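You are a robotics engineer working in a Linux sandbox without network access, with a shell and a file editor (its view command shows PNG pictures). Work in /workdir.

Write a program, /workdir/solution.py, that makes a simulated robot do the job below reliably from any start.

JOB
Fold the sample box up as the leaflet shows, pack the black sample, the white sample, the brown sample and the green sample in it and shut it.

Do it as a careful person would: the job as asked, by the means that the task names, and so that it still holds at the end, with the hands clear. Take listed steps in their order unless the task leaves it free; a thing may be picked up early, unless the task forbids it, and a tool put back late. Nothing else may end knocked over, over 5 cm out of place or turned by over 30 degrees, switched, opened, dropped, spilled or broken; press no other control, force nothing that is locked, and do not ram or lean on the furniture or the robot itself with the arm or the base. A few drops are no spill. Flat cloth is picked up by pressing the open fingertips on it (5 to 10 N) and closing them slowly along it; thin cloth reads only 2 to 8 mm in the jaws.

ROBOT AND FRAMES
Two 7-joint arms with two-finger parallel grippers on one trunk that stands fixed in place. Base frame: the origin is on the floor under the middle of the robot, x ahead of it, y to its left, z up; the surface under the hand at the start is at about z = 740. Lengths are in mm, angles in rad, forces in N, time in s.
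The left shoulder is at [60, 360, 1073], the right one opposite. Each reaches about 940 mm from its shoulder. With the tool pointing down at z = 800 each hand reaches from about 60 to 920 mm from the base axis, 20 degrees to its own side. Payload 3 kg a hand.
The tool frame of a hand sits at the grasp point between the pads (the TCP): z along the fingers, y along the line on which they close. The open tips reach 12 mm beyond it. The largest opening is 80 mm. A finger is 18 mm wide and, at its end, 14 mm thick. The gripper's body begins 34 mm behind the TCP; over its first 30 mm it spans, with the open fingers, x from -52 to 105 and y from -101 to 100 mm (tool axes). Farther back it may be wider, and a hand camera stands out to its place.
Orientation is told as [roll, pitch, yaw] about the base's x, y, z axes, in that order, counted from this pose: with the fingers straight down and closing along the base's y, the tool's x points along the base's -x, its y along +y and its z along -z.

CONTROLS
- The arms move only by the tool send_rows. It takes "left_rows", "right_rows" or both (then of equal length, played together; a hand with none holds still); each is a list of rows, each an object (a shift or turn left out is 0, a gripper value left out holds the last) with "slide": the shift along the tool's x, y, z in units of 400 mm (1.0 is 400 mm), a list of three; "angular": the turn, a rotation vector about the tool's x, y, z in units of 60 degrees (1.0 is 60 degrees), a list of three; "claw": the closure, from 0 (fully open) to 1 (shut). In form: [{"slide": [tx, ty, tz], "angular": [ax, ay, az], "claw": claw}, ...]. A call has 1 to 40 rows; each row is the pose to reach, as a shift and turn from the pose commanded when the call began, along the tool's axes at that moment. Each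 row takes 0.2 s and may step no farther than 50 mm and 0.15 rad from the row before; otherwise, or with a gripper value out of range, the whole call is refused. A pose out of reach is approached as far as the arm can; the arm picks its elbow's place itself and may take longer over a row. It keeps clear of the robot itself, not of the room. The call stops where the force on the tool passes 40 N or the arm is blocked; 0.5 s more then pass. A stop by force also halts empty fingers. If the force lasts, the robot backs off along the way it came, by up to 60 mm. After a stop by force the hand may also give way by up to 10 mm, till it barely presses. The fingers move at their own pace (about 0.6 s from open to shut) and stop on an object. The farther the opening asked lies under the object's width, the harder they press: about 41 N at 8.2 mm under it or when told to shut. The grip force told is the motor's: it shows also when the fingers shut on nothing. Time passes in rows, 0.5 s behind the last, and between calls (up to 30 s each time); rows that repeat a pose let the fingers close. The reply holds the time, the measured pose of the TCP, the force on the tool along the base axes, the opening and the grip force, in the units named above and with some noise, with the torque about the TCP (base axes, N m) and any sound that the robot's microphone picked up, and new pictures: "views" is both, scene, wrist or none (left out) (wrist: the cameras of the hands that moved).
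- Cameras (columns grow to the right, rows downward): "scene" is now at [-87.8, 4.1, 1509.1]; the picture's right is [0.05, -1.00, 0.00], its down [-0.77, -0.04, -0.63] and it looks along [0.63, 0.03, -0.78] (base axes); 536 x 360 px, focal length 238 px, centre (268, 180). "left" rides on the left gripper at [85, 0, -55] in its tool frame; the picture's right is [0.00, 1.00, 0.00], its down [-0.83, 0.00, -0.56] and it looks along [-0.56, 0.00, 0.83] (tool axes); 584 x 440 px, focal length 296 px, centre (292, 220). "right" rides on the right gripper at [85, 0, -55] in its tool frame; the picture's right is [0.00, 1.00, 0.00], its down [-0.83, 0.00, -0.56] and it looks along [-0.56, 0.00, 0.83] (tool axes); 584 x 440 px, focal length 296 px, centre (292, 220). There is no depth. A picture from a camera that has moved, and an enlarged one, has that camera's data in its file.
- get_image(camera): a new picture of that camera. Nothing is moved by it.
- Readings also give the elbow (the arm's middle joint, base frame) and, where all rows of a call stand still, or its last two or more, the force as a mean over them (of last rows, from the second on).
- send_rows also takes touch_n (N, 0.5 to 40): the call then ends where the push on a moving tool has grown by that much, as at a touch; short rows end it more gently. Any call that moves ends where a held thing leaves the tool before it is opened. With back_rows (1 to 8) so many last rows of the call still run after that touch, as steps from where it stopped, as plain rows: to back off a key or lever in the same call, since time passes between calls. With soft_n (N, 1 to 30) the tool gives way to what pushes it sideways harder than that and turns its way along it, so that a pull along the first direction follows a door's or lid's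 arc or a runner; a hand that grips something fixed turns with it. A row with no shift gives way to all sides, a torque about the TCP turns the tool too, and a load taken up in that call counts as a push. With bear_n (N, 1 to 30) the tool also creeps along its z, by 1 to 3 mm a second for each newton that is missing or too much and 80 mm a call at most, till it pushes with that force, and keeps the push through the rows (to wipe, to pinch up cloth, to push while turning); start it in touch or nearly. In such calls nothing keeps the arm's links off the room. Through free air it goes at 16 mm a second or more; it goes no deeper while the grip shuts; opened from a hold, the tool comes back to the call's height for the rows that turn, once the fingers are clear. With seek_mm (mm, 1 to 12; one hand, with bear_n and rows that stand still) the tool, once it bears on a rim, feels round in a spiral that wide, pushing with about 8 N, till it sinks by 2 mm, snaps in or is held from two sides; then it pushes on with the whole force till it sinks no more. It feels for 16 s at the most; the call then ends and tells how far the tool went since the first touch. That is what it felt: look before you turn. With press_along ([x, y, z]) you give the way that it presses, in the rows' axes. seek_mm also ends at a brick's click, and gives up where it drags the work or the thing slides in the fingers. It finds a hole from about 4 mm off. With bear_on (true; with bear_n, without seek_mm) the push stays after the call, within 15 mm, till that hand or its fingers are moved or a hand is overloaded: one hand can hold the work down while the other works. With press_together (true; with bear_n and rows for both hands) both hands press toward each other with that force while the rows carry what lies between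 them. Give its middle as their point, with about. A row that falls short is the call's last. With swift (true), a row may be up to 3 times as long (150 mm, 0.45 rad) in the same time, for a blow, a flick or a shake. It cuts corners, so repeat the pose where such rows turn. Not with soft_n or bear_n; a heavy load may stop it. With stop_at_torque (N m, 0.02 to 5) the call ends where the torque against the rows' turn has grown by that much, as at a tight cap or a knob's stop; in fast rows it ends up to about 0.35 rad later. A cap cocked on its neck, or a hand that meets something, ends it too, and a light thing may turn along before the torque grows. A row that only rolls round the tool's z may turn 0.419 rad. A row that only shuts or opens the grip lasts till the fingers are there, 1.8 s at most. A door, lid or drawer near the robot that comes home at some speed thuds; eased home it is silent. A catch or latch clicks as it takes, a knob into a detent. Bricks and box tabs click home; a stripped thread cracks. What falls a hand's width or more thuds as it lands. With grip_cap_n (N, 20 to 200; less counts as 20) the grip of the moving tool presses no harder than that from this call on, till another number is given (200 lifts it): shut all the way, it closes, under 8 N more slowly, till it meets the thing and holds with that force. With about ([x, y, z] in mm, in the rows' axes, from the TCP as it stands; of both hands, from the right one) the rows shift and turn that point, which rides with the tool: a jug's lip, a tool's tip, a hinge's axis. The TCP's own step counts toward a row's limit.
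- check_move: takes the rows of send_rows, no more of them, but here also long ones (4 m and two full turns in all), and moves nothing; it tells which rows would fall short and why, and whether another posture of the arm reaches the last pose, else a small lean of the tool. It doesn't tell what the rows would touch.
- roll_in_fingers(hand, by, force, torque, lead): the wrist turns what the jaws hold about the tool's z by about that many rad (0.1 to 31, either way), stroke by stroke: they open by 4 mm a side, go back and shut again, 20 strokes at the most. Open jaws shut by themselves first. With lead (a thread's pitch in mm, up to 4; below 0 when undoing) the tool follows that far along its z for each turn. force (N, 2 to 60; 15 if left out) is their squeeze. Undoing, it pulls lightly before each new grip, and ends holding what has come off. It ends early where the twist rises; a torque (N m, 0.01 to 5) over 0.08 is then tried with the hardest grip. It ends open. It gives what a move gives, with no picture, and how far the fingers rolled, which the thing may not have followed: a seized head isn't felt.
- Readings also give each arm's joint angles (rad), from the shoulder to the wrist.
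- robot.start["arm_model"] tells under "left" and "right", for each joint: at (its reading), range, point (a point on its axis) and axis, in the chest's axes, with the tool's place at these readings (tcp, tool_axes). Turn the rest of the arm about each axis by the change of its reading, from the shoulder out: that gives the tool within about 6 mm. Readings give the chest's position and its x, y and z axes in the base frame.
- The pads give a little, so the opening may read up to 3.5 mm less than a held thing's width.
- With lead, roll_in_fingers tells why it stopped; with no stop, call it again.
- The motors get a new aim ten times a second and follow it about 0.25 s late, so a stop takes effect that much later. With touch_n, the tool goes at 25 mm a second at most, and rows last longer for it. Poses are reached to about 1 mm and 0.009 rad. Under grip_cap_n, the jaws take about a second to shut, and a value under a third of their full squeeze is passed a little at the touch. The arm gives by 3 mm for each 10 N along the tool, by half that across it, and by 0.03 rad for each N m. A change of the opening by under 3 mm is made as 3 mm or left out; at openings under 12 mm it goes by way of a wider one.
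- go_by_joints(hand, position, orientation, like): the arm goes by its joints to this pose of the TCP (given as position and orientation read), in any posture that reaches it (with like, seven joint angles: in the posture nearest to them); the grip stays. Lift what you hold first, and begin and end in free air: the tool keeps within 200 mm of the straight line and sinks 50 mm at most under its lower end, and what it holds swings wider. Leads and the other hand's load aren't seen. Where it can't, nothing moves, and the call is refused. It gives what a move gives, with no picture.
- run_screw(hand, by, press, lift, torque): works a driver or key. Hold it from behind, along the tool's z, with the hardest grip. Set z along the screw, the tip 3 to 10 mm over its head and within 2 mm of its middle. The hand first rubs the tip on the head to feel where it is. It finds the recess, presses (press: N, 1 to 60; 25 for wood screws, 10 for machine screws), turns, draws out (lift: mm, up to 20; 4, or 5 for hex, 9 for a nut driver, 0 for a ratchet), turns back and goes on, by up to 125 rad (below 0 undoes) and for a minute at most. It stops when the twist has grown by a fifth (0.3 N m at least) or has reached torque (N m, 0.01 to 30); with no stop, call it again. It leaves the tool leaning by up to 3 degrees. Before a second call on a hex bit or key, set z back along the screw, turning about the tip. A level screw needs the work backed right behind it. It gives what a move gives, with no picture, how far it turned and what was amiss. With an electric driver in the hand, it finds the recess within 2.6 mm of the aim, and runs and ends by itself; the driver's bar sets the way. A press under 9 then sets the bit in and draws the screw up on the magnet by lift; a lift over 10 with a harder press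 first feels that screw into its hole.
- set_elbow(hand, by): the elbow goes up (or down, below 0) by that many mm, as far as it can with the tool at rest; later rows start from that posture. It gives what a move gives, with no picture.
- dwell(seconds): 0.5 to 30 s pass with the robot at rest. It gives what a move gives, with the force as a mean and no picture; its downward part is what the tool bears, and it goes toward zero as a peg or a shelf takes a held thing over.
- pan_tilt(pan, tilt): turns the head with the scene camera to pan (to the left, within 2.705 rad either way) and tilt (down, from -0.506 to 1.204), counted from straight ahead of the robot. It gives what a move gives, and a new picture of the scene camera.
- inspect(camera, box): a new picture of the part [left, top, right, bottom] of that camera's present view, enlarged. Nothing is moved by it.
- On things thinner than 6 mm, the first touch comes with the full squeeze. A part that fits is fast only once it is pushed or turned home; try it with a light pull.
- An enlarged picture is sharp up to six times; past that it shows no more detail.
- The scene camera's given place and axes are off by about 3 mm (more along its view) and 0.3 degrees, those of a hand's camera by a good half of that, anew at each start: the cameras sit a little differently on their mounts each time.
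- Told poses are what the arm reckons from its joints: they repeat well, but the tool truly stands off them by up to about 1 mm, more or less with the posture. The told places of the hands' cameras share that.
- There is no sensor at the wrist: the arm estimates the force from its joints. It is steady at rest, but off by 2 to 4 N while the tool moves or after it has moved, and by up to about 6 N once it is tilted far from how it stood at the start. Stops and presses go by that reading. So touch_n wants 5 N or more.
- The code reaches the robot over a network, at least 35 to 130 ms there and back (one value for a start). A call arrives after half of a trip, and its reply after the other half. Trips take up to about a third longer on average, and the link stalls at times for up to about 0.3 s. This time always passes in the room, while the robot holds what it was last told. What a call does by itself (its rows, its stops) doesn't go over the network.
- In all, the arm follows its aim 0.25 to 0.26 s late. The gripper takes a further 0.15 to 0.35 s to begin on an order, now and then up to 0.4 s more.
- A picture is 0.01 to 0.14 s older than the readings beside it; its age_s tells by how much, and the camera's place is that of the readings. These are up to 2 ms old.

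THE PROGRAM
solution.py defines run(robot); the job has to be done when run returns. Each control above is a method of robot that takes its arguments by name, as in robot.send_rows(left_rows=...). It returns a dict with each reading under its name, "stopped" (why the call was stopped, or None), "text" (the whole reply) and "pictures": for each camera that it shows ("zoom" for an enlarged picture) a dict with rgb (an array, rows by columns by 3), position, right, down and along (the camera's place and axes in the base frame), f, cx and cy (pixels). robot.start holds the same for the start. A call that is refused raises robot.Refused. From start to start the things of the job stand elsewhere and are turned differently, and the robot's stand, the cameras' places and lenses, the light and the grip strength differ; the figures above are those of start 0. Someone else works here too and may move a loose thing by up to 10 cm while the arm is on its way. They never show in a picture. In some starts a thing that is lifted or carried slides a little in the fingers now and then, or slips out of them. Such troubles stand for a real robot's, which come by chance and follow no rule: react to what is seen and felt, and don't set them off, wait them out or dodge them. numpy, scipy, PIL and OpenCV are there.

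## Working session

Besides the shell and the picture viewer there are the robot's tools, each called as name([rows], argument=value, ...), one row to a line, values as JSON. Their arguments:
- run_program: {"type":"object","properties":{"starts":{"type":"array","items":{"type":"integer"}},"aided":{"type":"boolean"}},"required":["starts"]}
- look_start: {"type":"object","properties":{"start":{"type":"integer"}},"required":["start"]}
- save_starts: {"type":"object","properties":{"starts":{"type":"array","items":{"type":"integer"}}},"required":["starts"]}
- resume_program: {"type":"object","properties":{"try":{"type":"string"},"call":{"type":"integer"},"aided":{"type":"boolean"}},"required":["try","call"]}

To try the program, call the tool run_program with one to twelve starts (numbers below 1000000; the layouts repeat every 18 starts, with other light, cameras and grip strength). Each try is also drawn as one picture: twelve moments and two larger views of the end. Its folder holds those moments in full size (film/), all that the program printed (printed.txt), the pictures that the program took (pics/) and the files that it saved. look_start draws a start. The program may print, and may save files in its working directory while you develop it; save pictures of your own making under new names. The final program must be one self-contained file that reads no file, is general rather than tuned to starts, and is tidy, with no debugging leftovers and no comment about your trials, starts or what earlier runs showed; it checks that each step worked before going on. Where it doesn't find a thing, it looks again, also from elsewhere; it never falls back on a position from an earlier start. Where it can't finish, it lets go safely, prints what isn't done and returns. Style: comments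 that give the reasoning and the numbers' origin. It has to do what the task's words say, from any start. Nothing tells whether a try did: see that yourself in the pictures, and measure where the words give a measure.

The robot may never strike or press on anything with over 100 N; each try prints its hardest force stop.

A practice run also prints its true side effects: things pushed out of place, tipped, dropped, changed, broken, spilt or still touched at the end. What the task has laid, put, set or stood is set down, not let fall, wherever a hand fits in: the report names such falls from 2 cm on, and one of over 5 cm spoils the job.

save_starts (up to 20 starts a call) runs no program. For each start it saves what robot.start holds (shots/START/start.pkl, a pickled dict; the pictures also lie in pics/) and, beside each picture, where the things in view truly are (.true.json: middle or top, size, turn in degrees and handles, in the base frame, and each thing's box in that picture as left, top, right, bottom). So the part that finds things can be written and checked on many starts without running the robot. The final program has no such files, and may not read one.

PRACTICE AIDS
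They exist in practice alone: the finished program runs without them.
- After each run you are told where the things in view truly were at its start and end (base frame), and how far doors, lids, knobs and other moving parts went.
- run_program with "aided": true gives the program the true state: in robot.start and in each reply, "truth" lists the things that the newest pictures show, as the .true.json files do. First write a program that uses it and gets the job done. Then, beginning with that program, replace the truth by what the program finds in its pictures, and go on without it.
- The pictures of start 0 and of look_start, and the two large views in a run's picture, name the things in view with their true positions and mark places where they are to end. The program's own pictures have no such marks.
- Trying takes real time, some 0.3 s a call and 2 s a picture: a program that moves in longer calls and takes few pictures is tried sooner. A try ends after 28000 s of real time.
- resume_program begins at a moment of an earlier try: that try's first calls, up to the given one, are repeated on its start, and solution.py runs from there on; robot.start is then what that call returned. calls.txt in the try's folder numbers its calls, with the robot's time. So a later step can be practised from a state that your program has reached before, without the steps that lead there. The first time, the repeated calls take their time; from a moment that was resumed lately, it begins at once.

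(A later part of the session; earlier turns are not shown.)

```bash
cd /workdir/fin; cat f6_*.py
```

```text
# --------------------------------------------------------------------------- the job

ALL_STEPS = ("left side", "right side", "right ears", "left ears", "front wall", "flap",
             "right wing", "left wing", *(f"{colour} sample" for colour in COLOURS), "lid")
SURE = 0.55             # a sample's score; shadows and corners of the box get up to a half


class Eyes:
    """Takes the pictures and keeps track of the box and of what stands about it."""

    def __init__(self, robot, arms):
        self.robot, self.arms = robot, arms
        self.errors = {camera: np.zeros(8) for camera in ("scene", "left", "right")}
        self.head = self.box = None
        self.wood = {}
        self.angles = dict.fromkeys(PANELS, 0.0)
        self.around = Surroundings()

    def as_view(self, reply, key, camera):
        return View(reply["pictures"][key], camera, self.errors[camera], limb_spheres(self.arms))

    def turn_head(self, pan, tilt):
        self.head = self.as_view(self.robot.pan_tilt(pan=pan, tilt=tilt), "scene", "scene")

    def from_hand(self, side):
        return self.as_view(self.robot.get_image(camera=NAME[side]), NAME[side], NAME[side])

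    def zoom(self, points):
        pixels = np.clip(self.head.project(np.asarray(points, float)), 0, self.head.size)
        part = [*pixels.min(0).tolist(), *pixels.max(0).tolist()]
        if min(part[2] - part[0], part[3] - part[1]) < 10:
            raise Trouble("what is looked for lies outside the head camera's view")
        return self.as_view(self.robot.inspect(camera="scene", box=part), "zoom", "scene")

    def overview(self):
        corners = grid((190, 1000), (-450, 750), [TABLE])
        return self.zoom(np.vstack([corners, (900, 300, TABLE + LEAFLET[2])]))

    def box_views(self, box, hands=()):
        marks = folded_marks(self.angles)[0][::10]
        near = marks[:, None] + grid((-30, 30), (-30, 30), (0, 30))
        return [self.zoom(box.to_base(near.reshape(-1, 3)))] + [self.from_hand(s) for s in hands]

    def look(self, hands=(), scan=(), loose=(), within=(0, 140, 400)):
        """Find the box near its last place, else farther about.  The panels in `scan` are sought
        at every angle, those in `loose` near their last.  A right fit finds over 0.7 of the
        edges, or less where faces lie in shade; a wrong one stays under a half."""
        best = (0,)
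        for reach in within:
            box, angles = self.box, dict(self.angles)
            if reach:
                box = search_box(self.overview(), box, angles,
                                 places_around(box.place, reach, 14, reach / 3, 6))
            views = self.box_views(box, hands)
            box = fit_box(views, box, angles, reaches=(10, 6, 4))[0]
            for name in scan:
                family = [name, *(child for child in children(name) if child not in scan)]
                angles[name] = scan_angle(views, box, angles, name, family)
            box, angles, share = fit_box(views, box, angles, [*scan, *loose],
                                         reaches=(5, 3, 2.5, 2.5))
            best = max(best, (share, box, angles, views), key=lambda fit: fit[0])
            if best[0] > (0.53 if reach else 0.7):
                break
        if best[0] <= 0.53:
            raise Trouble("the box is not to be seen in the shape that it should have")
        _, self.box, self.angles, views = best
        return views

    def lid_print(self, view, lid):
        """The fine pattern of the print on the lid's front half, were the lid at this angle."""
        points = [(u, *lid_point(90, lid, along, -CARD / 2))
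                  for along in range(70, 150) for u in span(90, 2)]
        light = view.read(view.logs[..., 1], self.box.to_base(points)).reshape(80, -1)
        pattern = np.nan_to_num(light[2:] - light[:-2])
        return pattern / (np.linalg.norm(pattern) + 1e-9)

    def find_blank(self):
        view = self.overview()
        anywhere = grid(np.arange(260, 860, 16), np.arange(-400, 600, 16), np.arange(-180, 180, 6))
        self.box = search_box(view, Frame(520, 100, -90), self.angles, anywhere)
        self.look()
        self.around.edge = find_table_edge(view, self.box.origin[0] - 60)
        for view in (view, self.from_hand(RIGHT)):
            # Most of the table is bare, so the median is the wood's colour in that camera.
            table = self.around.edge.to_base(grid(np.arange(30, 550, 10), span(500, 10), [0]))
            self.wood[view.camera] = np.nanmedian(view.read(view.logs, table), 0)

    def look_around(self, colours):
        """Find the leaflet, the board and those samples that are not yet packed."""
        view, around = self.overview(), self.around
        places = (places_around(around.leaflet.place, 130, 13, 20, 5) if around.leaflet else
                  grid(np.arange(450, 1100, 16), np.arange(-600, 900, 16), span(45, 5) - 90))
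        leaflet, score = find_leaflet(view, places)
        if score > 0.15:
            around.leaflet = leaflet
        if len(colours) == len(COLOURS):
            places = (places_around(around.board.place, 130, 13, 32, 8) if around.board else
                      grid(np.arange(280, 920, 16), span(600, 16), np.arange(-180, 180, 8)))
            board, score = find_board(view, colour_maps(view, self.wood), colours, places)
            if score > 0.55:
                around.board = board
        if not around.leaflet or not around.board:
            raise Trouble("the leaflet or the sample board is not to be seen")
        around.samples = {}
        close = colours and self.zoom(around.board.to_base(grid((-90, 90), (-190, 190), [20])))
        for colour in colours:
            home = self.home_of(colour).origin
            sample = self.sample_in(close, colour, home, 21, [BOARD[2]])
            if not sample:
                # One that was moved lies near its home, one that slipped on the way to the box.
                middle = (home + self.box.origin) / 2
                reach = np.abs(home - middle).max() + 130
                wide = self.zoom(middle + grid((-reach, reach), (-reach, reach), [0]))
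                sample = self.sample_in(wide, colour, middle, reach, [CARD])
            if sample:
                around.samples[colour] = sample

    def home_of(self, colour):
        """A sample's place in the row on the board."""
        board = self.around.board
        x, y, _ = board.to_base(place_on_board(colour))
        return Frame(x, y, board.yaw, BOARD[2])

    def is_in_box(self, sample):
        return (np.abs(self.box.to_own(sample.origin)[:2]) < 90).all()

    def sample_in(self, view, colour, near, reach, heights, least=SURE):
        """The sample within this reach, lying at one of these heights, or None."""
        likeness = colour_maps(view, self.wood)[colour]
        places = places_around(near * (1, 1, 0), reach, 7, 90, 15)
        sample, score = max((find_sample(view, likeness, height, places) for height in heights),
                            key=lambda found: found[1])
        return sample if score > least else None

    def sample_is_seated(self, colour):
        picture = self.robot.get_image(camera="right")["pictures"]["right"]
        whole = View(picture, "right", self.errors["right"], limbs=np.zeros((0, 4)))
        return sits_in_fingers(whole, self.arms.pose(RIGHT), OFF_MIDDLE[colour])


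class Job:
    # Parked hands leave the table in view of the head, and the elbows stand out so that the
    # wrists can pass each other.  The posture is the same for both (mirrored) arms.
    PARK = {side: own_side_pose(side, 400, 560, 190, 60) for side in SIDES}
    POSTURE = (-2.46, 0.63, 1.85, 2.67, -0.83, 0.87, -0.98)

    def __init__(self, robot):
        self.robot, self.arms = robot, Arms(robot)
        self.eyes = Eyes(robot, self.arms)
        self.finished, self.retaken = set(), set()
        self.elbows = {}
        self.busy_with = None

    # ----------------------------------------------------------------- moving about the box

    def go(self, side, poses, **options):
        return self.go_both({side: poses}, **options)

    def go_both(self, ways, **options):
        return self.arms.move({side: [self.eyes.box.pose(pose) for pose in way]
                               for side, way in ways.items()}, **options)

    def go_freely(self, side, poses, step=5, newtons=12, **options):
        if self.go(side, poses, step=step, touch_n=newtons, **options):
            raise Trouble(f"the {NAME[side]} hand met something on its way")

    def where(self, side):
        return self.eyes.box.to_own(self.arms.pose(side).point)

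    def lag(self, side):
        return self.arms.lag(side) @ self.eyes.box.axes

    def way_out(self, side, pose):
        """From the parking place to a pose.  The hand swings round its arm's base, which keeps it
        off the robot's body, and then goes outward; it swings farther first if that takes it past
        the leaflet with more room."""
        base, park = shoulder(side), self.PARK[side]
        radius, start = polar(park.point - base)
        yaws = hand_yaw(side, park.axes), hand_yaw(side, pose.axes)
        ways = []
        for extra in (0, 8, 16, 24):
            end = polar(pose.point - base)[1] + side * extra
            way = [Pose(vec(*base[:2] + radius * ray(start + share * (end - start)),
                            park.point[2] + share / 2 * (pose.point[2] - park.point[2])),
                        pointing_down(np.interp(share, (0, 1), yaws)), pose.gap)
                   for share in (1 / 3, 2 / 3, 1)]
            leg = [hand_spheres(pose._replace(point=point - TABLE * UP))
                   for point in np.linspace(way[-1].point, pose.point, 12)]
            room = self.eyes.around.gap(np.vstack(leg), np.zeros((1, 3)))[0]
            ways.append((min(room, AMPLE) - extra / 8, way + [pose]))
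        return max(ways, key=lambda one: one[0])[1]

    def ways_out(self, poses):
        """The ways of one hand or both.  The one that has to reach farther goes ahead, unless the
        hands then come closer on the way than they are at its end."""
        ways = {side: self.way_out(side, pose) for side, pose in poses.items()}
        if len(ways) == 1:
            return ways
        enough = min(hands_apart(*poses.values()) - 2, AMPLE)

        def room(plan):
            rows = cut_up(self.PARK, plan, 30, 0.2)
            return min(enough, *map(hands_apart, rows[LEFT], rows[RIGHT]))

        order = sorted(ways, key=lambda side: polar(poses[side].point - shoulder(side))[0])
        return max((in_step({**ways, late: [self.PARK[late]] * wait + ways[late]})
                    for wait in (1, 2, 4) for late in order), key=room)

    def lift(self, side, height=HOVER):
        point, axes, _ = self.arms.aim[side]
        if point[2] < TABLE + height - 5:
            self.arms.move({side: [Pose(vec(*point[:2], TABLE + height), axes)]}, step=20)

    def park(self):
        self.arms.ease_off()
        try:
            self.withdraw(SIDES)
        except Trouble:
            # One arm may be in the other's way: whichever can leave goes first.
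            for side in SIDES * 2:
                with contextlib.suppress(Trouble):
                    self.withdraw([side])
            for side in filter(self.is_out, SIDES):
                self.unwind(side)

    def is_out(self, side):
        return np.linalg.norm(self.arms.aim[side].point - self.PARK[side].point) > 20

    def unwind(self, side):
        """An arm with a joint at its end gets away by its joints alone.  On such a way the hand
        may sink by 50, so it first rises as far as it can."""
        with contextlib.suppress(Trouble):
            self.lift(side, 280)
        if self.arms.pose(side).point[2] < TABLE + 115:
            raise Trouble(f"the {NAME[side]} arm is stuck")
        self.take_posture(side)

    def withdraw(self, sides):
        out = list(filter(self.is_out, sides))
        for side in out:
            self.lift(side)
        if out:
            ways = self.ways_out({side: self.arms.aim[side] for side in out})
            self.arms.move({side: way[-2::-1] + [self.PARK[side]] for side, way in ways.items()})
        # The elbows wander with every round trip.
        for side in out:
            if np.linalg.norm(self.arms.reading(side, "elbow") - self.elbows[side]) > 35:
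                self.take_posture(side)

    def take_posture(self, side):
        """The robot finds no way to this posture from some poses, so others are tried too."""
        for other in ((400, 560, 190, 60), (450, 480, 300, 30), (380, 420, 330, 80), None):
            try:
                self.arms.by_joints(side, self.PARK[side].point, 60 * side, self.POSTURE)
                break
            except self.robot.Refused:
                if not other:
                    raise
                self.arms.move({side: [own_side_pose(side, *other)]})
        self.elbows[side] = self.arms.reading(side, "elbow")

    def come(self, poses):
        """Bring the parked hands above these poses, and see that the box is still there."""
        box = self.eyes.box
        above = {side: box.pose(raised(pose)) for side, pose in poses.items()}
        self.arms.move(self.ways_out(above))
        self.eyes.look(hands=poses)
        if self.eyes.box.distance(box) > 10:
            raise Trouble("the box has been moved")

    def lower(self, side, pose):
        """Go over a pose and down to it, feeling the way from the walls' height on."""
        self.lift(side, 70)
        self.go(side, [raised(pose, 70), raised(pose, 62)], step=30)
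        self.go_freely(side, [pose])

    def pin(self, side, pose):
        """Hold the card down, hard enough that it does not slide while a crease is bent."""
        self.lower(side, pose)
        # The arm may stand 3 mm off what it was told, and pressing has to begin in touch.
        idle, depth = self.arms.force(side)[2], self.where(side)[2] - (TIP + CARD - 2)
        for _ in range(4):
            self.go(side, [pose._replace(point=pose.point - depth * UP)], step=1.2)
            if self.arms.force(side)[2] - idle > 4:
                return self.arms.bear(side, 28)
            depth += 1.5
        raise Trouble("the card was not felt under the fingers")

    # ----------------------------------------------------------------- getting ready

    def get_ready(self):
        self.arms.move({side: [own_side_pose(side, 440, 340, 280, 60)] for side in SIDES})
        for side in SIDES:
            self.take_posture(side)
        for pan, tilt in ((0.15, 0.87), (0.3, 0.8), (-0.1, 0.95)):
            self.eyes.turn_head(pan, tilt)
            try:
                self.eyes.find_blank()
                self.eyes.look_around(COLOURS)
                break
            except Trouble as trouble:
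                print("Looking again:", trouble)
        else:
            raise Trouble("the things of the job were not found")
        for _ in range(3):
            if self.calibrate():
< truncated lines 309-742 >
...21.5), 20, 37)], 1)
        push([astride((2.5, 21.5), 0, 37)])
        # The hand moves before the jaws close, or the outer one would shove the box.
        for opening, z in ((33, 16.8), (29, 13.5), (25, 12.2)):
            pose = astride((3, z), 0, opening)
            push([pose._replace(gap=None), pose], 2)

    def lock_front(self, worker, rim, guard):
        """Squeeze the two walls together till the tabs click into the floor.  The tabs drag on
        the floor, so the hand rocks to walk them along, and the other hand only keeps the floor
        from lifting."""
        floor = self.where(-worker)[2]
        self.arms.ease_off()
        self.go(-worker, [guard._replace(point=vec(*guard.point[:2], floor + 2))], step=4)
        clicks = self.arms.clicks

        def rock(lean):
            opening = self.arms.opening(worker)
            opening = max(opening - 2, 10) if opening > 12 else opening
            self.go(worker, [wall_pose(rim, (2, 12), lean, -opening / 2, 0)], turn=0.04,
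                    grip_cap_n=200)

        for _ in range(12):
            for lean in (4, 8, 4, 0):
                rock(lean)
            # The walls may have left the jaws, or the inner one may lie across them.
            if not 2 * CARD < self.arms.opening(worker) < 26:
                break
            if self.arms.opening(worker) < 12:
                for lean in (-4, -8, -4, 0):
                    rock(lean)
            if self.arms.clicks - clicks >= 2:
                break
        opening = self.arms.opening(worker)
        self.go(worker, [wall_pose(rim, (2, 12), 0, -opening / 2, opening + 21)], hold=3)
        self.lift(worker, 110)
        if self.arms.clicks == clicks:
            raise Trouble("the tabs did not click")
        self.eyes.angles.update({"front wall": 90, "wall top": 80, "inner wall": 99,
                                 "left front ear": 90, "right front ear": 90})
        self.eyes.look(hands=[worker], loose=["left side", "right side", "front wall"])

    # ----------------------------------------------------------------- packing

    def pack_step(self, colour):
        # A full box is heavy to slide by one wall, so it is only packed where it can be shut too.
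        return Step(f"{colour} sample", lambda: self.pack(colour),
                    {RIGHT: [slot_pose(other, 17) for other in COLOURS]}, then=self.shut_step())

    def pack(self, colour):
        try:
            grip = self.fetch(colour)
        except OutOfReach as trouble:
            # Sliding the box would not help here.
            raise Trouble(trouble) from trouble
        try:
            if grip:
                self.put_in(colour)
        except Trouble:
            if self.arms.holds_sample(RIGHT):
                self.lay_back(grip, HANGING)
            raise

    def fetch(self, colour):
        """Take a sample by its long sides and return that grip, or None if it can only be left
        lying in the box."""
        for _ in range(2):
            sample = self.locate(colour)
            # In the box there is less room for the fingers than on the board.
            grip = grip_pose(sample, 53 if self.eyes.is_in_box(sample) else 60, OFF_MIDDLE[colour])
            if self.take(grip):
                return grip
            if not self.bring_back(colour):
                break
        if not lies_packed(self.locate(colour), self.eyes.box, self.unpacked()[1:]):
            raise Trouble("there is no room for the fingers beside it")
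        return None

    def bring_back(self, colour):
        """A sample that slipped or was moved may lie too close to a wall or to another for the
        usual grip.  It is taken near one end, or from end to end, and laid back on the board."""
        home = self.eyes.home_of(colour)
        for hold in ((53, 24), (49.5, 24), (53, -24), (49.5, -24), (80, 0)):
            if self.take(grip_pose(self.locate(colour), *hold)):
                self.eyes.around.samples[colour] = home
                self.lay_back(grip_pose(home, *hold), CARRY)
                self.lift(RIGHT)
                return True
        return False

    def locate(self, colour):
        """A sample as the hand's camera sees it from above: where the head saw it, else wherever
        it may have stayed or fallen.  A patch of sun can take its score down to 0.4, so in the end
        a faint likeness will do where it is expected."""
        eyes = self.eyes
        expected = list(filter(None, (eyes.around.samples.get(colour), eyes.home_of(colour))))
        on_the_way = [Frame(*eyes.box.to_base((u, 15, 0))[:2], eyes.box.yaw) for u in (200, 40)]
        for spots, reach, least in ((expected + on_the_way, 140, SURE), (expected, 21, 0.3)):
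            for spot in spots:
                sample = self.survey(colour, spot, reach, least)
                if sample:
                    return sample
        if self.take_off_wall(colour):
            return self.locate(colour)
        raise Trouble("it is not to be seen")

    def take_off_wall(self, colour):
        """One that slipped while it crossed the side wall leans on it, and its outline is not known
        then.  The jaws feel for an end of it along its row: over the wall, on either side, and on
        the floor.  Set down on the board, it tips flat."""
        eyes = self.eyes
        for u, z, off_middle in ((91, 59, -25), (112, 59, 25), (38, CARD + GRIP_HEIGHT, 25)):
            grip = eyes.box.pose(Pose(vec(u, SLOTS[colour][1], z), tool_axes((1, 0, 0)), 58))
            with contextlib.suppress(Trouble):
                if self.take(grip):
                    eyes.around.samples[colour] = eyes.home_of(colour)
                    self.lay_back(grip_pose(eyes.home_of(colour), 58, off_middle), HANGING)
                    self.lift(RIGHT, HANGING)
                    return True
        return False

    def survey(self, colour, spot, reach, least):
        """Look for a sample about this spot, and again until the camera is right above it."""
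        for _ in range(3):
            with contextlib.suppress(OutOfReach):       # a look from nearby will do
                self.arms.move({RIGHT: [survey_pose(spot)]}, hold=1)
            view = self.eyes.from_hand(RIGHT)
            heights = [CARD] if self.eyes.is_in_box(spot) else [BOARD[2], CARD]
            sample = self.eyes.sample_in(view, colour, spot.origin, reach, heights, least)
            if not sample or np.linalg.norm((sample.origin - spot.origin)[:2]) < 15:
                return sample
            spot = sample
        return None

    def take(self, grip):
        """Lower the open fingers around a sample and shut them, unless they meet something."""
        arms = self.arms
        near = max(TABLE + 62, grip.point[2] + 30)
        arms.move({RIGHT: [raised(grip, near + 38), raised(grip, near)]}, step=30)
        grip = grip._replace(point=grip.point + arms.lag(RIGHT) * (1, 1, 0))
        arms.move({RIGHT: [raised(grip, near - 4), grip]}, step=GENTLY, touch_n=10)
        # Half the sample's height between the fingers is enough to hold it.
        if arms.pose(RIGHT).point[2] > grip.point[2] + 8:
            self.lift(RIGHT)
            return False
        arms.set_gap(RIGHT, 0, grip_cap_n=200)
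        if not arms.holds_sample(RIGHT):
            arms.set_gap(RIGHT, min(max(arms.opening(RIGHT) + 8, 53), 80))
            raise Trouble("the fingers did not close on its sides")
        return True

    def put_in(self, colour):
        arms, eyes = self.arms, self.eyes
        point, axes, _ = raised(arms.aim[RIGHT], TABLE + CARRY)
        arms.move({RIGHT: [Pose(point, axes)]}, step=15, holding=True)
        over = slot_pose(colour, CARRY)
        if self.where(RIGHT)[0] > 150:
            # Sideways out of the row on the board, and into the box along its own row: so it
            # never hangs over another sample.
            gate = eyes.box.pose(over._replace(point=vec(150, *over.point[1:])))
            along = axes[:, 0] * (1, 1, 0)
            aside = point + along * np.clip((gate.point - point) @ along, -75, 75)
            far, bearing = polar(aside - shoulder(RIGHT))
            aside[:2] -= max(far - UPRIGHT_REACH, 0) * ray(bearing)
            self.carry_sample(colour, [Pose(aside, axes), gate])
        # Once past the wall it can wait lower, where a slip does less harm.
        waiting = slot_pose(colour, CARRY - 7)
        for _ in range(3):
            box = eyes.box
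            self.carry_sample(colour, [box.pose(over), box.pose(waiting)])
            eyes.look(hands=[RIGHT])
            if eyes.box.distance(box) < 10:
                break
        # Down to just over the other samples, and on with the arm's lag taken out.
        if (self.go(RIGHT, [waiting, slot_pose(colour, 42)], step=5, touch_n=6, holding=True)
                or not arms.holds_sample(RIGHT)):
            raise Trouble("it did not go down between the walls")
        slot = slot_pose(colour, 38)
        slot = eyes.box.pose(slot._replace(point=slot.point + self.lag(RIGHT) * (1, 1, 0)))
        floor = TABLE + CARD + GRIP_HEIGHT
        self.feel_down(RIGHT, [slot], floor - 4)
        if arms.pose(RIGHT).point[2] > floor + 13 or not arms.holds_sample(RIGHT):
            raise Trouble("it did not go down to the floor")
        self.finished.add(f"{colour} sample")
        arms.set_gap(RIGHT, SAMPLE[1] + 4.5)

    def carry_sample(self, colour, way):
        """One that has slid and hangs down would shove the box along unfelt, so it is looked at.
        Its outline may just be too faint, so it is taken anew for that only once."""
        self.arms.move({RIGHT: way}, step=30, holding=True)
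        if colour not in self.retaken and not self.eyes.sample_is_seated(colour):
            self.retaken.add(colour)
            raise Trouble("it has slid in the fingers")

    def lay_back(self, grip, height):
        self.lift(RIGHT, height)
        self.arms.move({RIGHT: [raised(grip._replace(gap=None), TABLE + height)]}, step=30,
                       holding=True)
        self.set_down(RIGHT, grip.point[2] - 3)

    def feel_down(self, side, way, lowest):
        """Lower a sample from the end of this way until it rests."""
        point, axes, _ = way[-1]
        self.arms.move({side: way + [Pose(vec(*point[:2], lowest), axes)]}, step=GENTLY, touch_n=6,
                       holding=True)

    def set_down(self, side, lowest):
        self.feel_down(side, [self.arms.aim[side]._replace(gap=None)], lowest)
        self.arms.set_gap(side, min(self.arms.opening(side) + 9, 80))

    # ----------------------------------------------------------------- shutting

    def shut_step(self):
        hands = {side: [wing_pose(side, *state) for state in
                        ((0, 0, 128), (20, 4, 94), (45, 9, 94), (87, 30, 94), (87, 76, 110))]
                 for side in SIDES}
        hands[LEFT] += [aside_pose(LEFT), lid_top_pose(50), lid_top_pose(90)]
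        hands[RIGHT].append(aside_pose(RIGHT))
        # The hands lean toward the shoulders, which folds the arms tighter than in other steps.
        return Step("lid", self.shut, hands, FLOOR_CORNERS, ["back wall", "lid"], (-108, -72), 330)

    def carry(self, states, **options):
        return self.go_both({side: [wing_pose(side, *state) for state in states] for side in SIDES},
                            **options)

    def shut(self):
        angles = self.eyes.angles
        # After a try that failed, the wings may be in already.
        if angles["back wall"] + angles["lid"] < 160:
            self.swing_lid(angles["back wall"], angles["lid"])
        else:
            self.come({side: aside_pose(side) for side in SIDES})
        self.press_lid()
        self.check_lid()

    def swing_lid(self, wall, lid):
        """Both hands squeeze the wings in and carry the lid over by them, so that the wings go down
        inside the sides.  The back wall rises first; the lid's own crease follows by a fifth."""
        wide = 107 + 35 * cos(min(self.eyes.angles[f"{NAME[side]} wing"] for side in SIDES))
        beside = {side: wing_pose(side, wall, lid, wide) for side in SIDES}
        self.come(beside)
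        self.go_both({side: [raised(pose, 62)] for side, pose in beside.items()}, step=30)
        if self.carry([(wall, lid, wide)], step=5, touch_n=12):
            raise Trouble("a hand met something beside the wings")
        self.carry([(wall, lid, 94)], step=4)
        upright, over = (85, max(lid, 17), 94), (87, max(lid, 48), 94)
        self.carry([*np.linspace((wall, lid, 94), upright, 20)[1:],
                    *np.linspace(upright, over, 7)[1:]], step=10)
        if self.carry(np.linspace(over, (87, 78, 94), 7)[1:], step=8, touch_n=10):
            raise Trouble("a wing did not go in")
        self.carry([(87, 78, 96), (87, 76, 110)], step=6)
        self.go_both({side: [aside_pose(side)] for side in SIDES}, step=12)

    def press_lid(self):
        self.go(LEFT, [lid_top_pose(50)])
        self.go(LEFT, [lid_top_pose(60), lid_top_pose(72)], step=5)
        self.go(LEFT, [lid_top_pose(81), lid_top_pose(90), lid_top_pose(92)], step=5, touch_n=10)
        if self.where(LEFT)[2] > lid_top_pose(87).point[2]:
            # The flap stands on the front wall: ease off and push it in.
            self.go(LEFT, [lid_top_pose(72)], step=5)
            self.go(RIGHT, [flap_push_pose(-130, 100), flap_push_pose(-100, 64)])
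            self.go(RIGHT, [flap_push_pose(-69, 64)], step=5, touch_n=8)
            self.go(LEFT, [lid_top_pose(81)], step=5, touch_n=10)
            self.go(RIGHT, [flap_push_pose(-100, 80), flap_push_pose(-130, 110)])
            self.go(LEFT, [lid_top_pose(90), lid_top_pose(92)], step=5, touch_n=12)
            if self.where(LEFT)[2] > lid_top_pose(87).point[2]:
                raise Trouble("it does not go down")
        self.arms.wait(10)      # the creases lose some of their spring

    def check_lid(self):
        """The finger has felt the lid down.  It has stayed so if its print does not move.  The
        arm may hide the print from the head, so the hand's camera is asked too."""
        eyes = self.eyes
        held = [eyes.lid_print(view, 92) for view in eyes.box_views(eyes.box, [LEFT])]
        self.lift(LEFT, 130)
        self.arms.wait(5)
        views = eyes.box_views(eyes.box, [LEFT])

        def agreement(lid):
            return np.vdot(held, [eyes.lid_print(view, lid) for view in views])

        if max(range(94, 60, -1), key=agreement) < 86:
            raise Trouble("it does not stay shut")


def run(robot):
    job = Job(robot)
    try:
        job.get_ready()
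        job.do()
    except (Trouble, robot.Refused) as trouble:
        left = [name for name in ALL_STEPS if name not in job.finished]
        print(f"Stopped: {trouble}.  Not done: {', '.join(left)}.")
        try:
            job.let_go()
            job.park()
        except (Trouble, robot.Refused) as further:
            print("The hands could not be parked:", further)
```

```bash
cd /workdir/fin; sed -n 305,745p f6_job.py
```

```text
        else:
            raise Trouble("the things of the job were not found")
        for _ in range(3):
            if self.calibrate():
                return
        raise Trouble("the cameras do not agree on where the box is")

    def calibrate(self):
        """Each hand looks at the flat blank twice, turned far in between.  The error of its
        camera's mount turns along while the blank does not, which tells the two apart; the arms
        and the head camera are then matched to each other by the blank."""
        eyes = self.eyes
        box, views = eyes.box, []
        for side in SIDES:
            for yaw in (-10 * side, 130 * side):
                pose = self.viewpoint(yaw)
                way = [pose] if self.is_out(side) else self.way_out(side, pose)
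                self.arms.move({side: way}, hold=2)
                views.append(eyes.from_hand(side))
            self.park()
        views += eyes.look()
        if eyes.box.distance(box) > 3:
            eyes.look_around(COLOURS)
            return False
        eyes.box, _, share = fit_box(views, eyes.box, eyes.angles, cameras=list(eyes.errors),
                                     reaches=(12, 12, 8, 8, 5, 5, 3, 2.5, 2.5))
        self.arms.offset = {side: vec(*eyes.errors[NAME[side]][6:], 0) for side in SIDES}
        self.arms.aim = {side: self.arms.pose(side) for side in SIDES}
        return share > 0.7

    def viewpoint(self, yaw):
        """Over the floor, as low as the leaflet lets the hand turn there."""
        middle = self.eyes.box.origin
        turning = grid(middle[:1], middle[1:2], np.arange(0, 360, 20))
        for height in (140, 200, 260, 310):
            spheres = hand_spheres(Pose(height * UP, FINGERS_DOWN))
            if self.eyes.around.gap(spheres, turning).min() > 2 * AMPLE:
                break
        return Pose(middle + height * UP, pointing_down(yaw), 0)

    # ----------------------------------------------------------------- the order of work

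    def steps_left(self):
        """For each step that is still to do, the ways to do it, the preferred one first."""
        flat = [side for side in SIDES if f"{NAME[side]} side" not in self.finished]
        sides = [self.side_step(side, side, v) for v in (-15, -45, 20) for side in flat]
        if len(flat) == 2:
            # The flat blank offers no hold, so one side must go up however the blank is turned,
            # by the hand that is nearer to it.
            nearer = -1 if sin(self.eyes.box.yaw) > 0 else 1
            sides = [self.side_step(side, nearer * side, v)._replace(yaws=ANY_YAW)
                     for v in (-15, -45, 20) for side in flat]
        steps = [sides, [self.ears_step(RIGHT)], [self.ears_step(LEFT)],
                 [self.front_step(RIGHT), self.front_step(LEFT)],
                 [self.flap_step(RIGHT), self.flap_step(LEFT)],
                 [self.wing_step(RIGHT)], [self.wing_step(LEFT)],
                 [self.pack_step(colour) for colour in self.unpacked()[:1]], [self.shut_step()]]
        return [choices for choices in steps if choices and choices[0].name not in self.finished]

    def unpacked(self):
        return [colour for colour in COLOURS if f"{colour} sample" not in self.finished]

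    def do(self):
        failures = Counter()
        while self.steps_left():
            name = self.steps_left()[0][0].name
            try:
                self.park()
                # A step that broke off has left its panels at some angle.
                self.eyes.look(scan=self.busy_with.bends if self.busy_with else ())
                self.eyes.look_around(self.unpacked())
                self.busy_with = self.make_room()
                self.busy_with.work()
                self.finished.add(self.busy_with.name)
                self.busy_with = None
            except (Trouble, self.robot.Refused) as trouble:
                failures[name] += 1
                print(f"Trouble with the {name}: {trouble}")
                if failures[name] > 4:
                    raise Trouble(f"the {name} failed five times") from trouble
                if isinstance(trouble, OutOfReach) and self.busy_with:
                    self.eyes.around.strike_off(self.busy_with, self.eyes.box)
                self.let_go()
        self.park()

    def let_go(self):
        """Free the hands after a step that broke off.  One that pins goes last: without it, a bent
        panel would push the box away from the other."""
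        for side in sorted(SIDES, key=lambda side: side in self.arms.pressing):
            with contextlib.suppress(Trouble):
                if side in self.arms.pressing:
                    self.arms.ease_off()
                elif self.arms.holds_sample(side):
                    self.set_down(side, TABLE + GRIP_HEIGHT - 3)
                elif 1 < self.arms.opening(side) < 36:
                    # Card between the jaws would be lifted along.
                    self.arms.set_gap(side, self.arms.opening(side) + 21)
                # Half bent panels may stand higher than the walls.
                self.lift(side, 130)

    # ----------------------------------------------------------------- sliding the box

    def make_room(self):
        """Slide the box until the next step has room, and return that step."""
        eyes = self.eyes
        for wanted in (ENOUGH, ENOUGH, ENOUGH - SLIP, 0, -np.inf):
            steps = self.steps_left()
            if len(self.unpacked()) < len(COLOURS):
                wanted = min(wanted, -SLIP)
            step = self.vet(steps[0], eyes.box)
            # A sample that is not where it was may lie in the way of the box.
            astray = step.name.endswith("sample") and self.unpacked()[0] not in eyes.around.samples
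            if self.room_at(step, eyes.box) >= wanted or astray or not self.slide(steps):
                break
            self.park()
            eyes.look(loose=self.standing_sides())
        if self.room_at(step, eyes.box) < -ENOUGH:
            raise Trouble("there is no room for the hands")
        return step

    def room_at(self, step, box):
        return self.eyes.around.room_for(step, box.place[None])[0]

    def vet(self, choices, box):
        """The best way to do a step with the box there."""
        while True:
            step = max(choices, key=lambda one: min(self.room_at(one, box), AMPLE))
            if self.room_at(step, box) < 1 - SLIP or all(self.arms_manage(part, box)
                                                         for part in (step, step.then) if part):
                return step
            self.eyes.around.strike_off(step, box)

    def arms_manage(self, step, box):
        """Ask the robot if the parked arms can do a step there, even with each 5 mm closer."""
        hands = {side: [box.pose(pose) for pose in poses] for side, poses in step.hands.items()}
        if len(hands) == 2:
            across = (hands[RIGHT][-1].point - hands[LEFT][-1].point) * (1, 1, 0)
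            across *= 5 / np.linalg.norm(across)
            hands = {side: [pose._replace(point=pose.point - side * across) for pose in poses]
                     for side, poses in hands.items()}
        ways = self.ways_out({side: raised(hands[side][0], TABLE + HOVER) for side in hands})
        return self.arms.can_follow(in_step({side: ways[side] + hands[side] for side in hands}))

    def standing_sides(self):
        return [wall for wall in ("left side", "right side") if self.eyes.angles[wall] > 60]

    def slide(self, steps):
        """Pinch a standing side and slide the box to a better place, if there is one."""
        eyes, pinches = self.eyes, []
        # Low on the wall, but with the fingertips above any samples.
        height = 32 if len(self.unpacked()) == len(COLOURS) else 39
        for own, side, v in itertools.product((1, -1), SIDES, (10, -35)):
            wall = f"{NAME[side]} side"
            if wall in self.standing_sides():
                u = 101.3 + (height - 2) * math.tan(math.radians(90 - eyes.angles[wall]))
                grip = Pose(vec(side * u, v, height), tool_axes((0, -1, 0)), 30)
                pinches.append(Step(wall, None, {own * side: [grip]}, yaws=ANY_YAW))
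        pinches = [pinch for pinch in pinches if self.room_at(pinch, eyes.box) > SLIP]
        for _ in range(5):
            plan = pinches and eyes.around.plan_slide(eyes.box, eyes.angles, steps, pinches)
            if not plan:
                return False
            (pinch, way), struck = plan, len(eyes.around.awkward)
            self.vet(steps[0], Frame(*way[-1]))
            if len(eyes.around.awkward) == struck:
                break
        self.busy_with = pinch
        (hand, (grip,)), = pinch.hands.items()
        self.drag(hand, grip, way)
        return True

    def drag(self, hand, grip, way):
        self.come({hand: grip})
        self.lower(hand, grip)
        self.go(hand, [grip._replace(gap=0)], hold=2, grip_cap_n=20)
        self.arms.move({hand: [Frame(*place).pose(grip._replace(gap=None)) for place in way]},
                       step=14, turn=0.07)
        self.eyes.box = Frame(*way[-1])
        self.go(hand, [grip], hold=2, grip_cap_n=200)

    # ----------------------------------------------------------------- single creases

    def crease_step(self, name, worker, rim, pin, peak, seconds, aim, leeway):
        """Card bent to `peak` and held for some seconds keeps about 0.62 of the bend beyond its
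        first 10 degrees.  It is to rest at `aim`, and is bent again if it lacks over `leeway`."""
        def work():
            self.come({worker: rim.at(rim.length - 20, 8), -worker: pin})
            self.pin(-worker, pin)
            bend_to = peak
            for _ in range(3):
                if self.eyes.angles[name] < 12:
                    self.raise_rim(worker, rim)
                else:
                    self.lower(worker, rim.at(rim.length + 7, 4))
                self.bend(worker, rim, bend_to, seconds)
                # The hand's camera is to see the panel aslant, not edge on.
                self.go(worker, [rim.at(-FINGER if aim < 75 else 60, HOVER - TIP)])
                self.eyes.angles[name] = aim
                self.eyes.look(hands=[worker], scan=[name], loose=children(name))
                lack = aim - self.eyes.angles[name]
                if lack <= leeway:
                    return
                if lack < 15:
                    bend_to = min(bend_to + lack / 0.62, 172)
            if lack > 2 * leeway:
                raise Trouble(f"it stands at {self.eyes.angles[name]:.0f} degrees")

        rests = [tuple(pin.point), tuple(rim.at(rim.length - 20, 0).point)]
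        return Step(name, work, {worker: rim.extremes(), -worker: [pin]}, rests, [name])

    def side_step(self, side, worker, v):
        # Roughly upright will do; bent much farther, the side would crease its ears backward.
        rim = Rim((side * 101.3, v), (side, 0), 42, (0, -1, 0))
        return self.crease_step(f"{NAME[side]} side", worker, rim,
                                pin_pose(-side * 78, 20, (-side, 0, 0)), 146, 10, 85, 16)

    def flap_step(self, worker):
        # Past square, so that it clears the front wall when the lid comes down.
        rim = Rim((worker * 50, 277.3), (0, 1), 35.2, (worker, 0, 0))
        return self.crease_step("flap", worker, rim,
                                pin_pose(-worker * 70, 170, (-worker, 0, 0)), 168, 20, 102, 4)

    def wing_step(self, side):
        # Well short of square: only the wings' spring against the sides keeps the lid shut.
        rim = Rim((side * 97.3, 185), (side, 0), 35.2, (0, -1, 0))
        return self.crease_step(f"{NAME[side]} wing", side, rim,
                                pin_pose(-side * 78, 240, (-side, 0, 0)), 102, 4, 57, 9)

    def seat(self, side, rim, newtons):
        """Feel the card's top, then press the fingertip against the cut edge from the side, a
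        hair above the table.  Corrects the rim; returns the reach and height that were asked, or
        None if there is no edge."""
        length = rim.length

        def felt():
            return rim.of(self.where(side))

        self.lower(side, rim.at(length - 20, 7))
        self.go(side, [rim.at(length - 20, 1)], step=1)
        rim.hinge[2] += felt()[1] - CARD
        height = 1.2
        self.go(side, [rim.at(length - 20, 7), rim.at(length + 10, 7), rim.at(length + 10, 3),
                       rim.at(length + 8, height)], step=12)
        for reach in (length + 5, length + 2):
            height += 0.7 * (0.9 - felt()[1])
            self.go(side, [rim.at(reach, height)])
        height += 0.7 * (0.9 - felt()[1])
        idle, reach = self.arms.force(side), length - 2.5
        for _ in range(5):
            self.go(side, [rim.at(reach, height)], step=3, hold=1)
            push = (self.arms.force(side) - idle) @ self.eyes.box.axes @ rim.out
            if push > newtons - 1.5:
                break
            reach -= min(2.5, (newtons - push) / 3)     # the arm gives 1 mm for 3 N
        if push < 3:
            return None
        shift = felt()[0] - length
        rim.hinge += shift * rim.out
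        return reach - shift, height

    def raise_rim(self, side, rim):
        """No finger gets under flat card, but friction on the cut edge carries it up along its
        arc.  Let down from 42 degrees it stays some 10 mm up, and the fingertip goes below it."""
        seated = self.seat(side, rim, 8.5)
        if not seated:
            raise Trouble("the card's edge was not felt")
        (reach, height), length = seated, rim.length

        def on_arc(angle, radius):
            return rim.at(*(radius * ray(angle) + (0, height - 0.7)))

        self.go(side, [on_arc(angle, reach) for angle in range(6, 43, 6)], step=5)
        self.go(side, [on_arc(32, reach + 1), on_arc(22, length + 0.5), on_arc(14, length + 3),
                       rim.at(length + 6, 8), rim.at(length + 6, 3)], step=8)
        rim.hinge += 0.5 * rim.out

    def bend(self, side, rim, peak, seconds):
        length = rim.length
        way = [rim.at((length - np.interp(angle, (16, 50), (2.5, 0))) * cos(angle),
                      max(3, length * sin(angle) - 7)) for angle in range(16, 73, 7)]
        way += [rim.on_back(angle) for angle in np.linspace(90, peak, 7)]
        self.go(side, way, step=5)
        # The crease's spring holds the hand a few mm short.
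        self.go(side, [way[-1]._replace(point=way[-1].point + self.lag(side))])
        self.arms.wait(seconds)
        self.go(side, [rim.on_back(angle) for angle in np.linspace(peak, 60, 6)]
                + [rim.at(length, length - 9), rim.at(length, 60)], step=14)

    # ----------------------------------------------------------------- ears

    def ears_step(self, side):
        wall = f"{NAME[side]} side"
        ears = {1: f"{NAME[side]} back ear", -1: f"{NAME[side]} front ear"}
        pin = pin_pose(-side * 80, 10, (-side, 0, 0))
        outward = tool_axes((side, 0, 0))

        def look():
            self.lift(side)
            self.go(side, [Pose(vec(side * 110, 0, 130), outward)])
            self.eyes.look(hands=[side], scan=[wall, *ears.values()])

        def work():
            self.come({side: ear_pose(side, 1, -22), -side: pin})
            self.pin(-side, pin)
            peaks = dict.fromkeys(ears, 156)
            for _ in range(3):
                # An ear under 81 degrees would stop the wall that rises behind it.
                lacking = [end for end in ears if self.eyes.angles[ears[end]] < 82]
                for end in lacking:
                    self.bend_ear(side, end, min(self.eyes.angles[ears[end]], -8) - 14, peaks[end])
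                    self.eyes.angles[ears[end]] = 88
                    peaks[end] += 5
                if lacking:
                    look()
                if self.eyes.angles[wall] < 81:
                    self.right_up(side)
                    look()
                if min(self.eyes.angles[name] for name in (wall, *ears.values())) >= 81:
                    return
            if min(self.eyes.angles[name] for name in (wall, *ears.values())) < 75:
                raise Trouble("they do not stay in")

        poses = [ear_pose(side, end, angle) for end in ears for angle in (-22, 80, 160)]
        poses.append(Pose(vec(side * 135, -30, 45), outward))
        return Step(f"{NAME[side]} ears", work, {side: poses, -side: [pin]},
                    [tuple(pin.point), (side * 100, 0, 0)], [wall, *ears.values()])

    def bend_ear(self, side, end, start, peak):
        self.lower(side, ear_pose(side, end, start))
        way = [ear_pose(side, end, angle) for angle in np.linspace(start, peak, 13)]
        self.go_freely(side, way, step=15, newtons=17)
        self.arms.wait(8)
        self.go(side, [ear_pose(side, end, angle) for angle in np.linspace(peak, 60, 5)], step=15)

    def right_up(self, side):
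        """Bending the ears drags their side outward; push it back a little past upright."""
        def pose(u):
            return Pose(vec(side * u, -30, 45), tool_axes((side, 0, 0)), 0)

        self.lower(side, pose(135))
        self.go(side, [pose(120), pose(108.5), pose(108.5), pose(122)], step=5)

    # ----------------------------------------------------------------- the double front wall

    def front_step(self, worker):
        # The fingers stay between the two tabs, which begin at 38.
        rim = Rim((worker * 24, -81.5), (0, -1), 90.8, (worker, 0, 0), 40)
        away = vec(-worker * sin(35), cos(35), 0)
        pin = pin_pose(-worker * 58, 42, away)
        # Once it need not press any more, the other hand leans away to let the wrist pass.
        guard = pin._replace(axes=tool_axes(away, -sin(7) * away - cos(7) * UP))

        def work():
            self.come({worker: rim.at(rim.length + 7, 8), -worker: pin})
            self.pin(-worker, pin)
            self.roll_front(worker, rim)
            self.lock_front(worker, rim, guard)

        poses = [rim.at(rim.length + 10, 1), rim.at(rim.length - 20, 1), rim.at(55, 48),
                 wall_pose(rim, (2.5, 26), 35, -20, 40), wall_pose(rim, (2.2, 21.5), 0, -18, 37),
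                 wall_pose(rim, (2, 12), -8, -5, 10)]
        # The pinning arm passes the working one only with the box turned toward it.
        return Step("front wall", work, {worker: poses, -worker: [pin] * 5 + [guard]},
                    [(worker * 24, -150, 0)], yaws=(-92, -60) if worker == RIGHT else (-120, -88))

    def raise_strip(self, side, rim):
        """Lift the strip of the three front panels by friction on its cut edge, as for a single
        panel.  As long as the edge rides on the finger, the jaws read a little narrower."""
        slack = self.arms.opening(side)
        for newtons in (9, 11, 13):
            seated = self.seat(side, rim, newtons)
            if not seated:
                # The edge is off the table already.
                return self.go(side, [rim.at(98, 4), rim.at(98, 8)], step=8)
            reach, height = seated

            def on_arc(angle, radius):
                return rim.at(*(radius * ray(angle) + (0, height - 0.7)))

            self.go_freely(side, [on_arc(angle, reach) for angle in range(3, 37, 3)], newtons=32)
            carried = self.arms.opening(side) < slack - 0.15
            self.go(side, [on_arc(angle, 87.6) for angle in (28, 20, 14)]
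                    + [rim.at(98, 15), rim.at(98, 8)], step=8)
            if carried:
                return
        raise Trouble("its edge slips off the finger")

    def roll_front(self, worker, rim):
        """Roll the front wall up and the inner wall over and down, with the open hand.  The back
        of the inner finger lifts and pushes; then the pad of the outer one stands against the
        front wall while the inner one rakes the inner wall down."""
        gap = rim.gap

        def pushing(where, lean=0):
            return wall_pose(rim, where, lean, FINGER + gap / 2, gap)

        def astride(where, lean, opening):
            return wall_pose(rim, where, lean, -opening / 2, opening)

        def push(poses, hold=0):
            # The stiffest card resists with 28 N.
            self.go_freely(worker, poses, newtons=32, hold=hold)

        def look(held, free):
            """The box creeps a few mm under each push, and the fingers must find it to 2.  The
            front wall's angles are those at which it is held now, and would rest if let go."""
            self.eyes.angles["front wall"], rim.hinge[:2] = held, hinge
            with contextlib.suppress(Trouble):
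                self.eyes.look(hands=[-worker], within=[0])
            self.eyes.angles["front wall"] = free

        hinge, begun = rim.hinge[:2].copy(), self.eyes.angles["front wall"]
        if begun:
            self.lower(worker, pushing((98, 8)))
        else:
            self.raise_strip(worker, rim)
            self.eyes.angles.update({"wall top": None, "inner wall": None})
            look(7, 7)
        # Pushed from below its raised edge, the strip buckles at the wall's top first: the finger
        # stays 5 to 10 under the arc about that crease, and then carries the bent strip over.
        way = [pushing(where) for where in ((93, 8), (87, 9), (83, 20), (76.5, 34), (69, 44),
                                            (61, 51), (52, 55.5), (42.5, 57.5))]
        way += [pushing(wall_end(wall, 72, 36), wall - 18) for wall in (26, 34, 42, 50)]
        if begun < 45:
            push(way + [pushing(wall_end(wall, 72, 35), 35) for wall in (58, 66, 73)])
            look(74, 50)
            # The outer finger comes in low, lest it land on top of a wall that lags behind.
            push([astride((20, 34), 35, gap), astride((13, 32.5), 35, 36)])
        else:
            # Rolled once before, the strip curls away under the inner finger: the outer one pushes.
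            push(way + [astride((45, 26), 35, gap), astride((10, 28), 35, gap)])
            look(74, 50)
        # The wall top's crease has to take its whole bend first, or the tabs will hang too high.
        # For that the finger presses within about 20 of it, and the wall stays a little short of
        # upright: pressed against the ears it would swing them in, under the inner wall.
        push([astride((7.5, 30.5), 35, 32), astride((5, 26), 35, 32)])
        push([astride((3, 21.5), 30, 32)], 1)
        push([astride((2.5, 21.5), 20, 37)], 1)
        push([astride((2.5, 21.5), 0, 37)])
        # The hand moves before the jaws close, or the outer one would shove the box.
        for opening, z in ((33, 16.8), (29, 13.5), (25, 12.2)):
```

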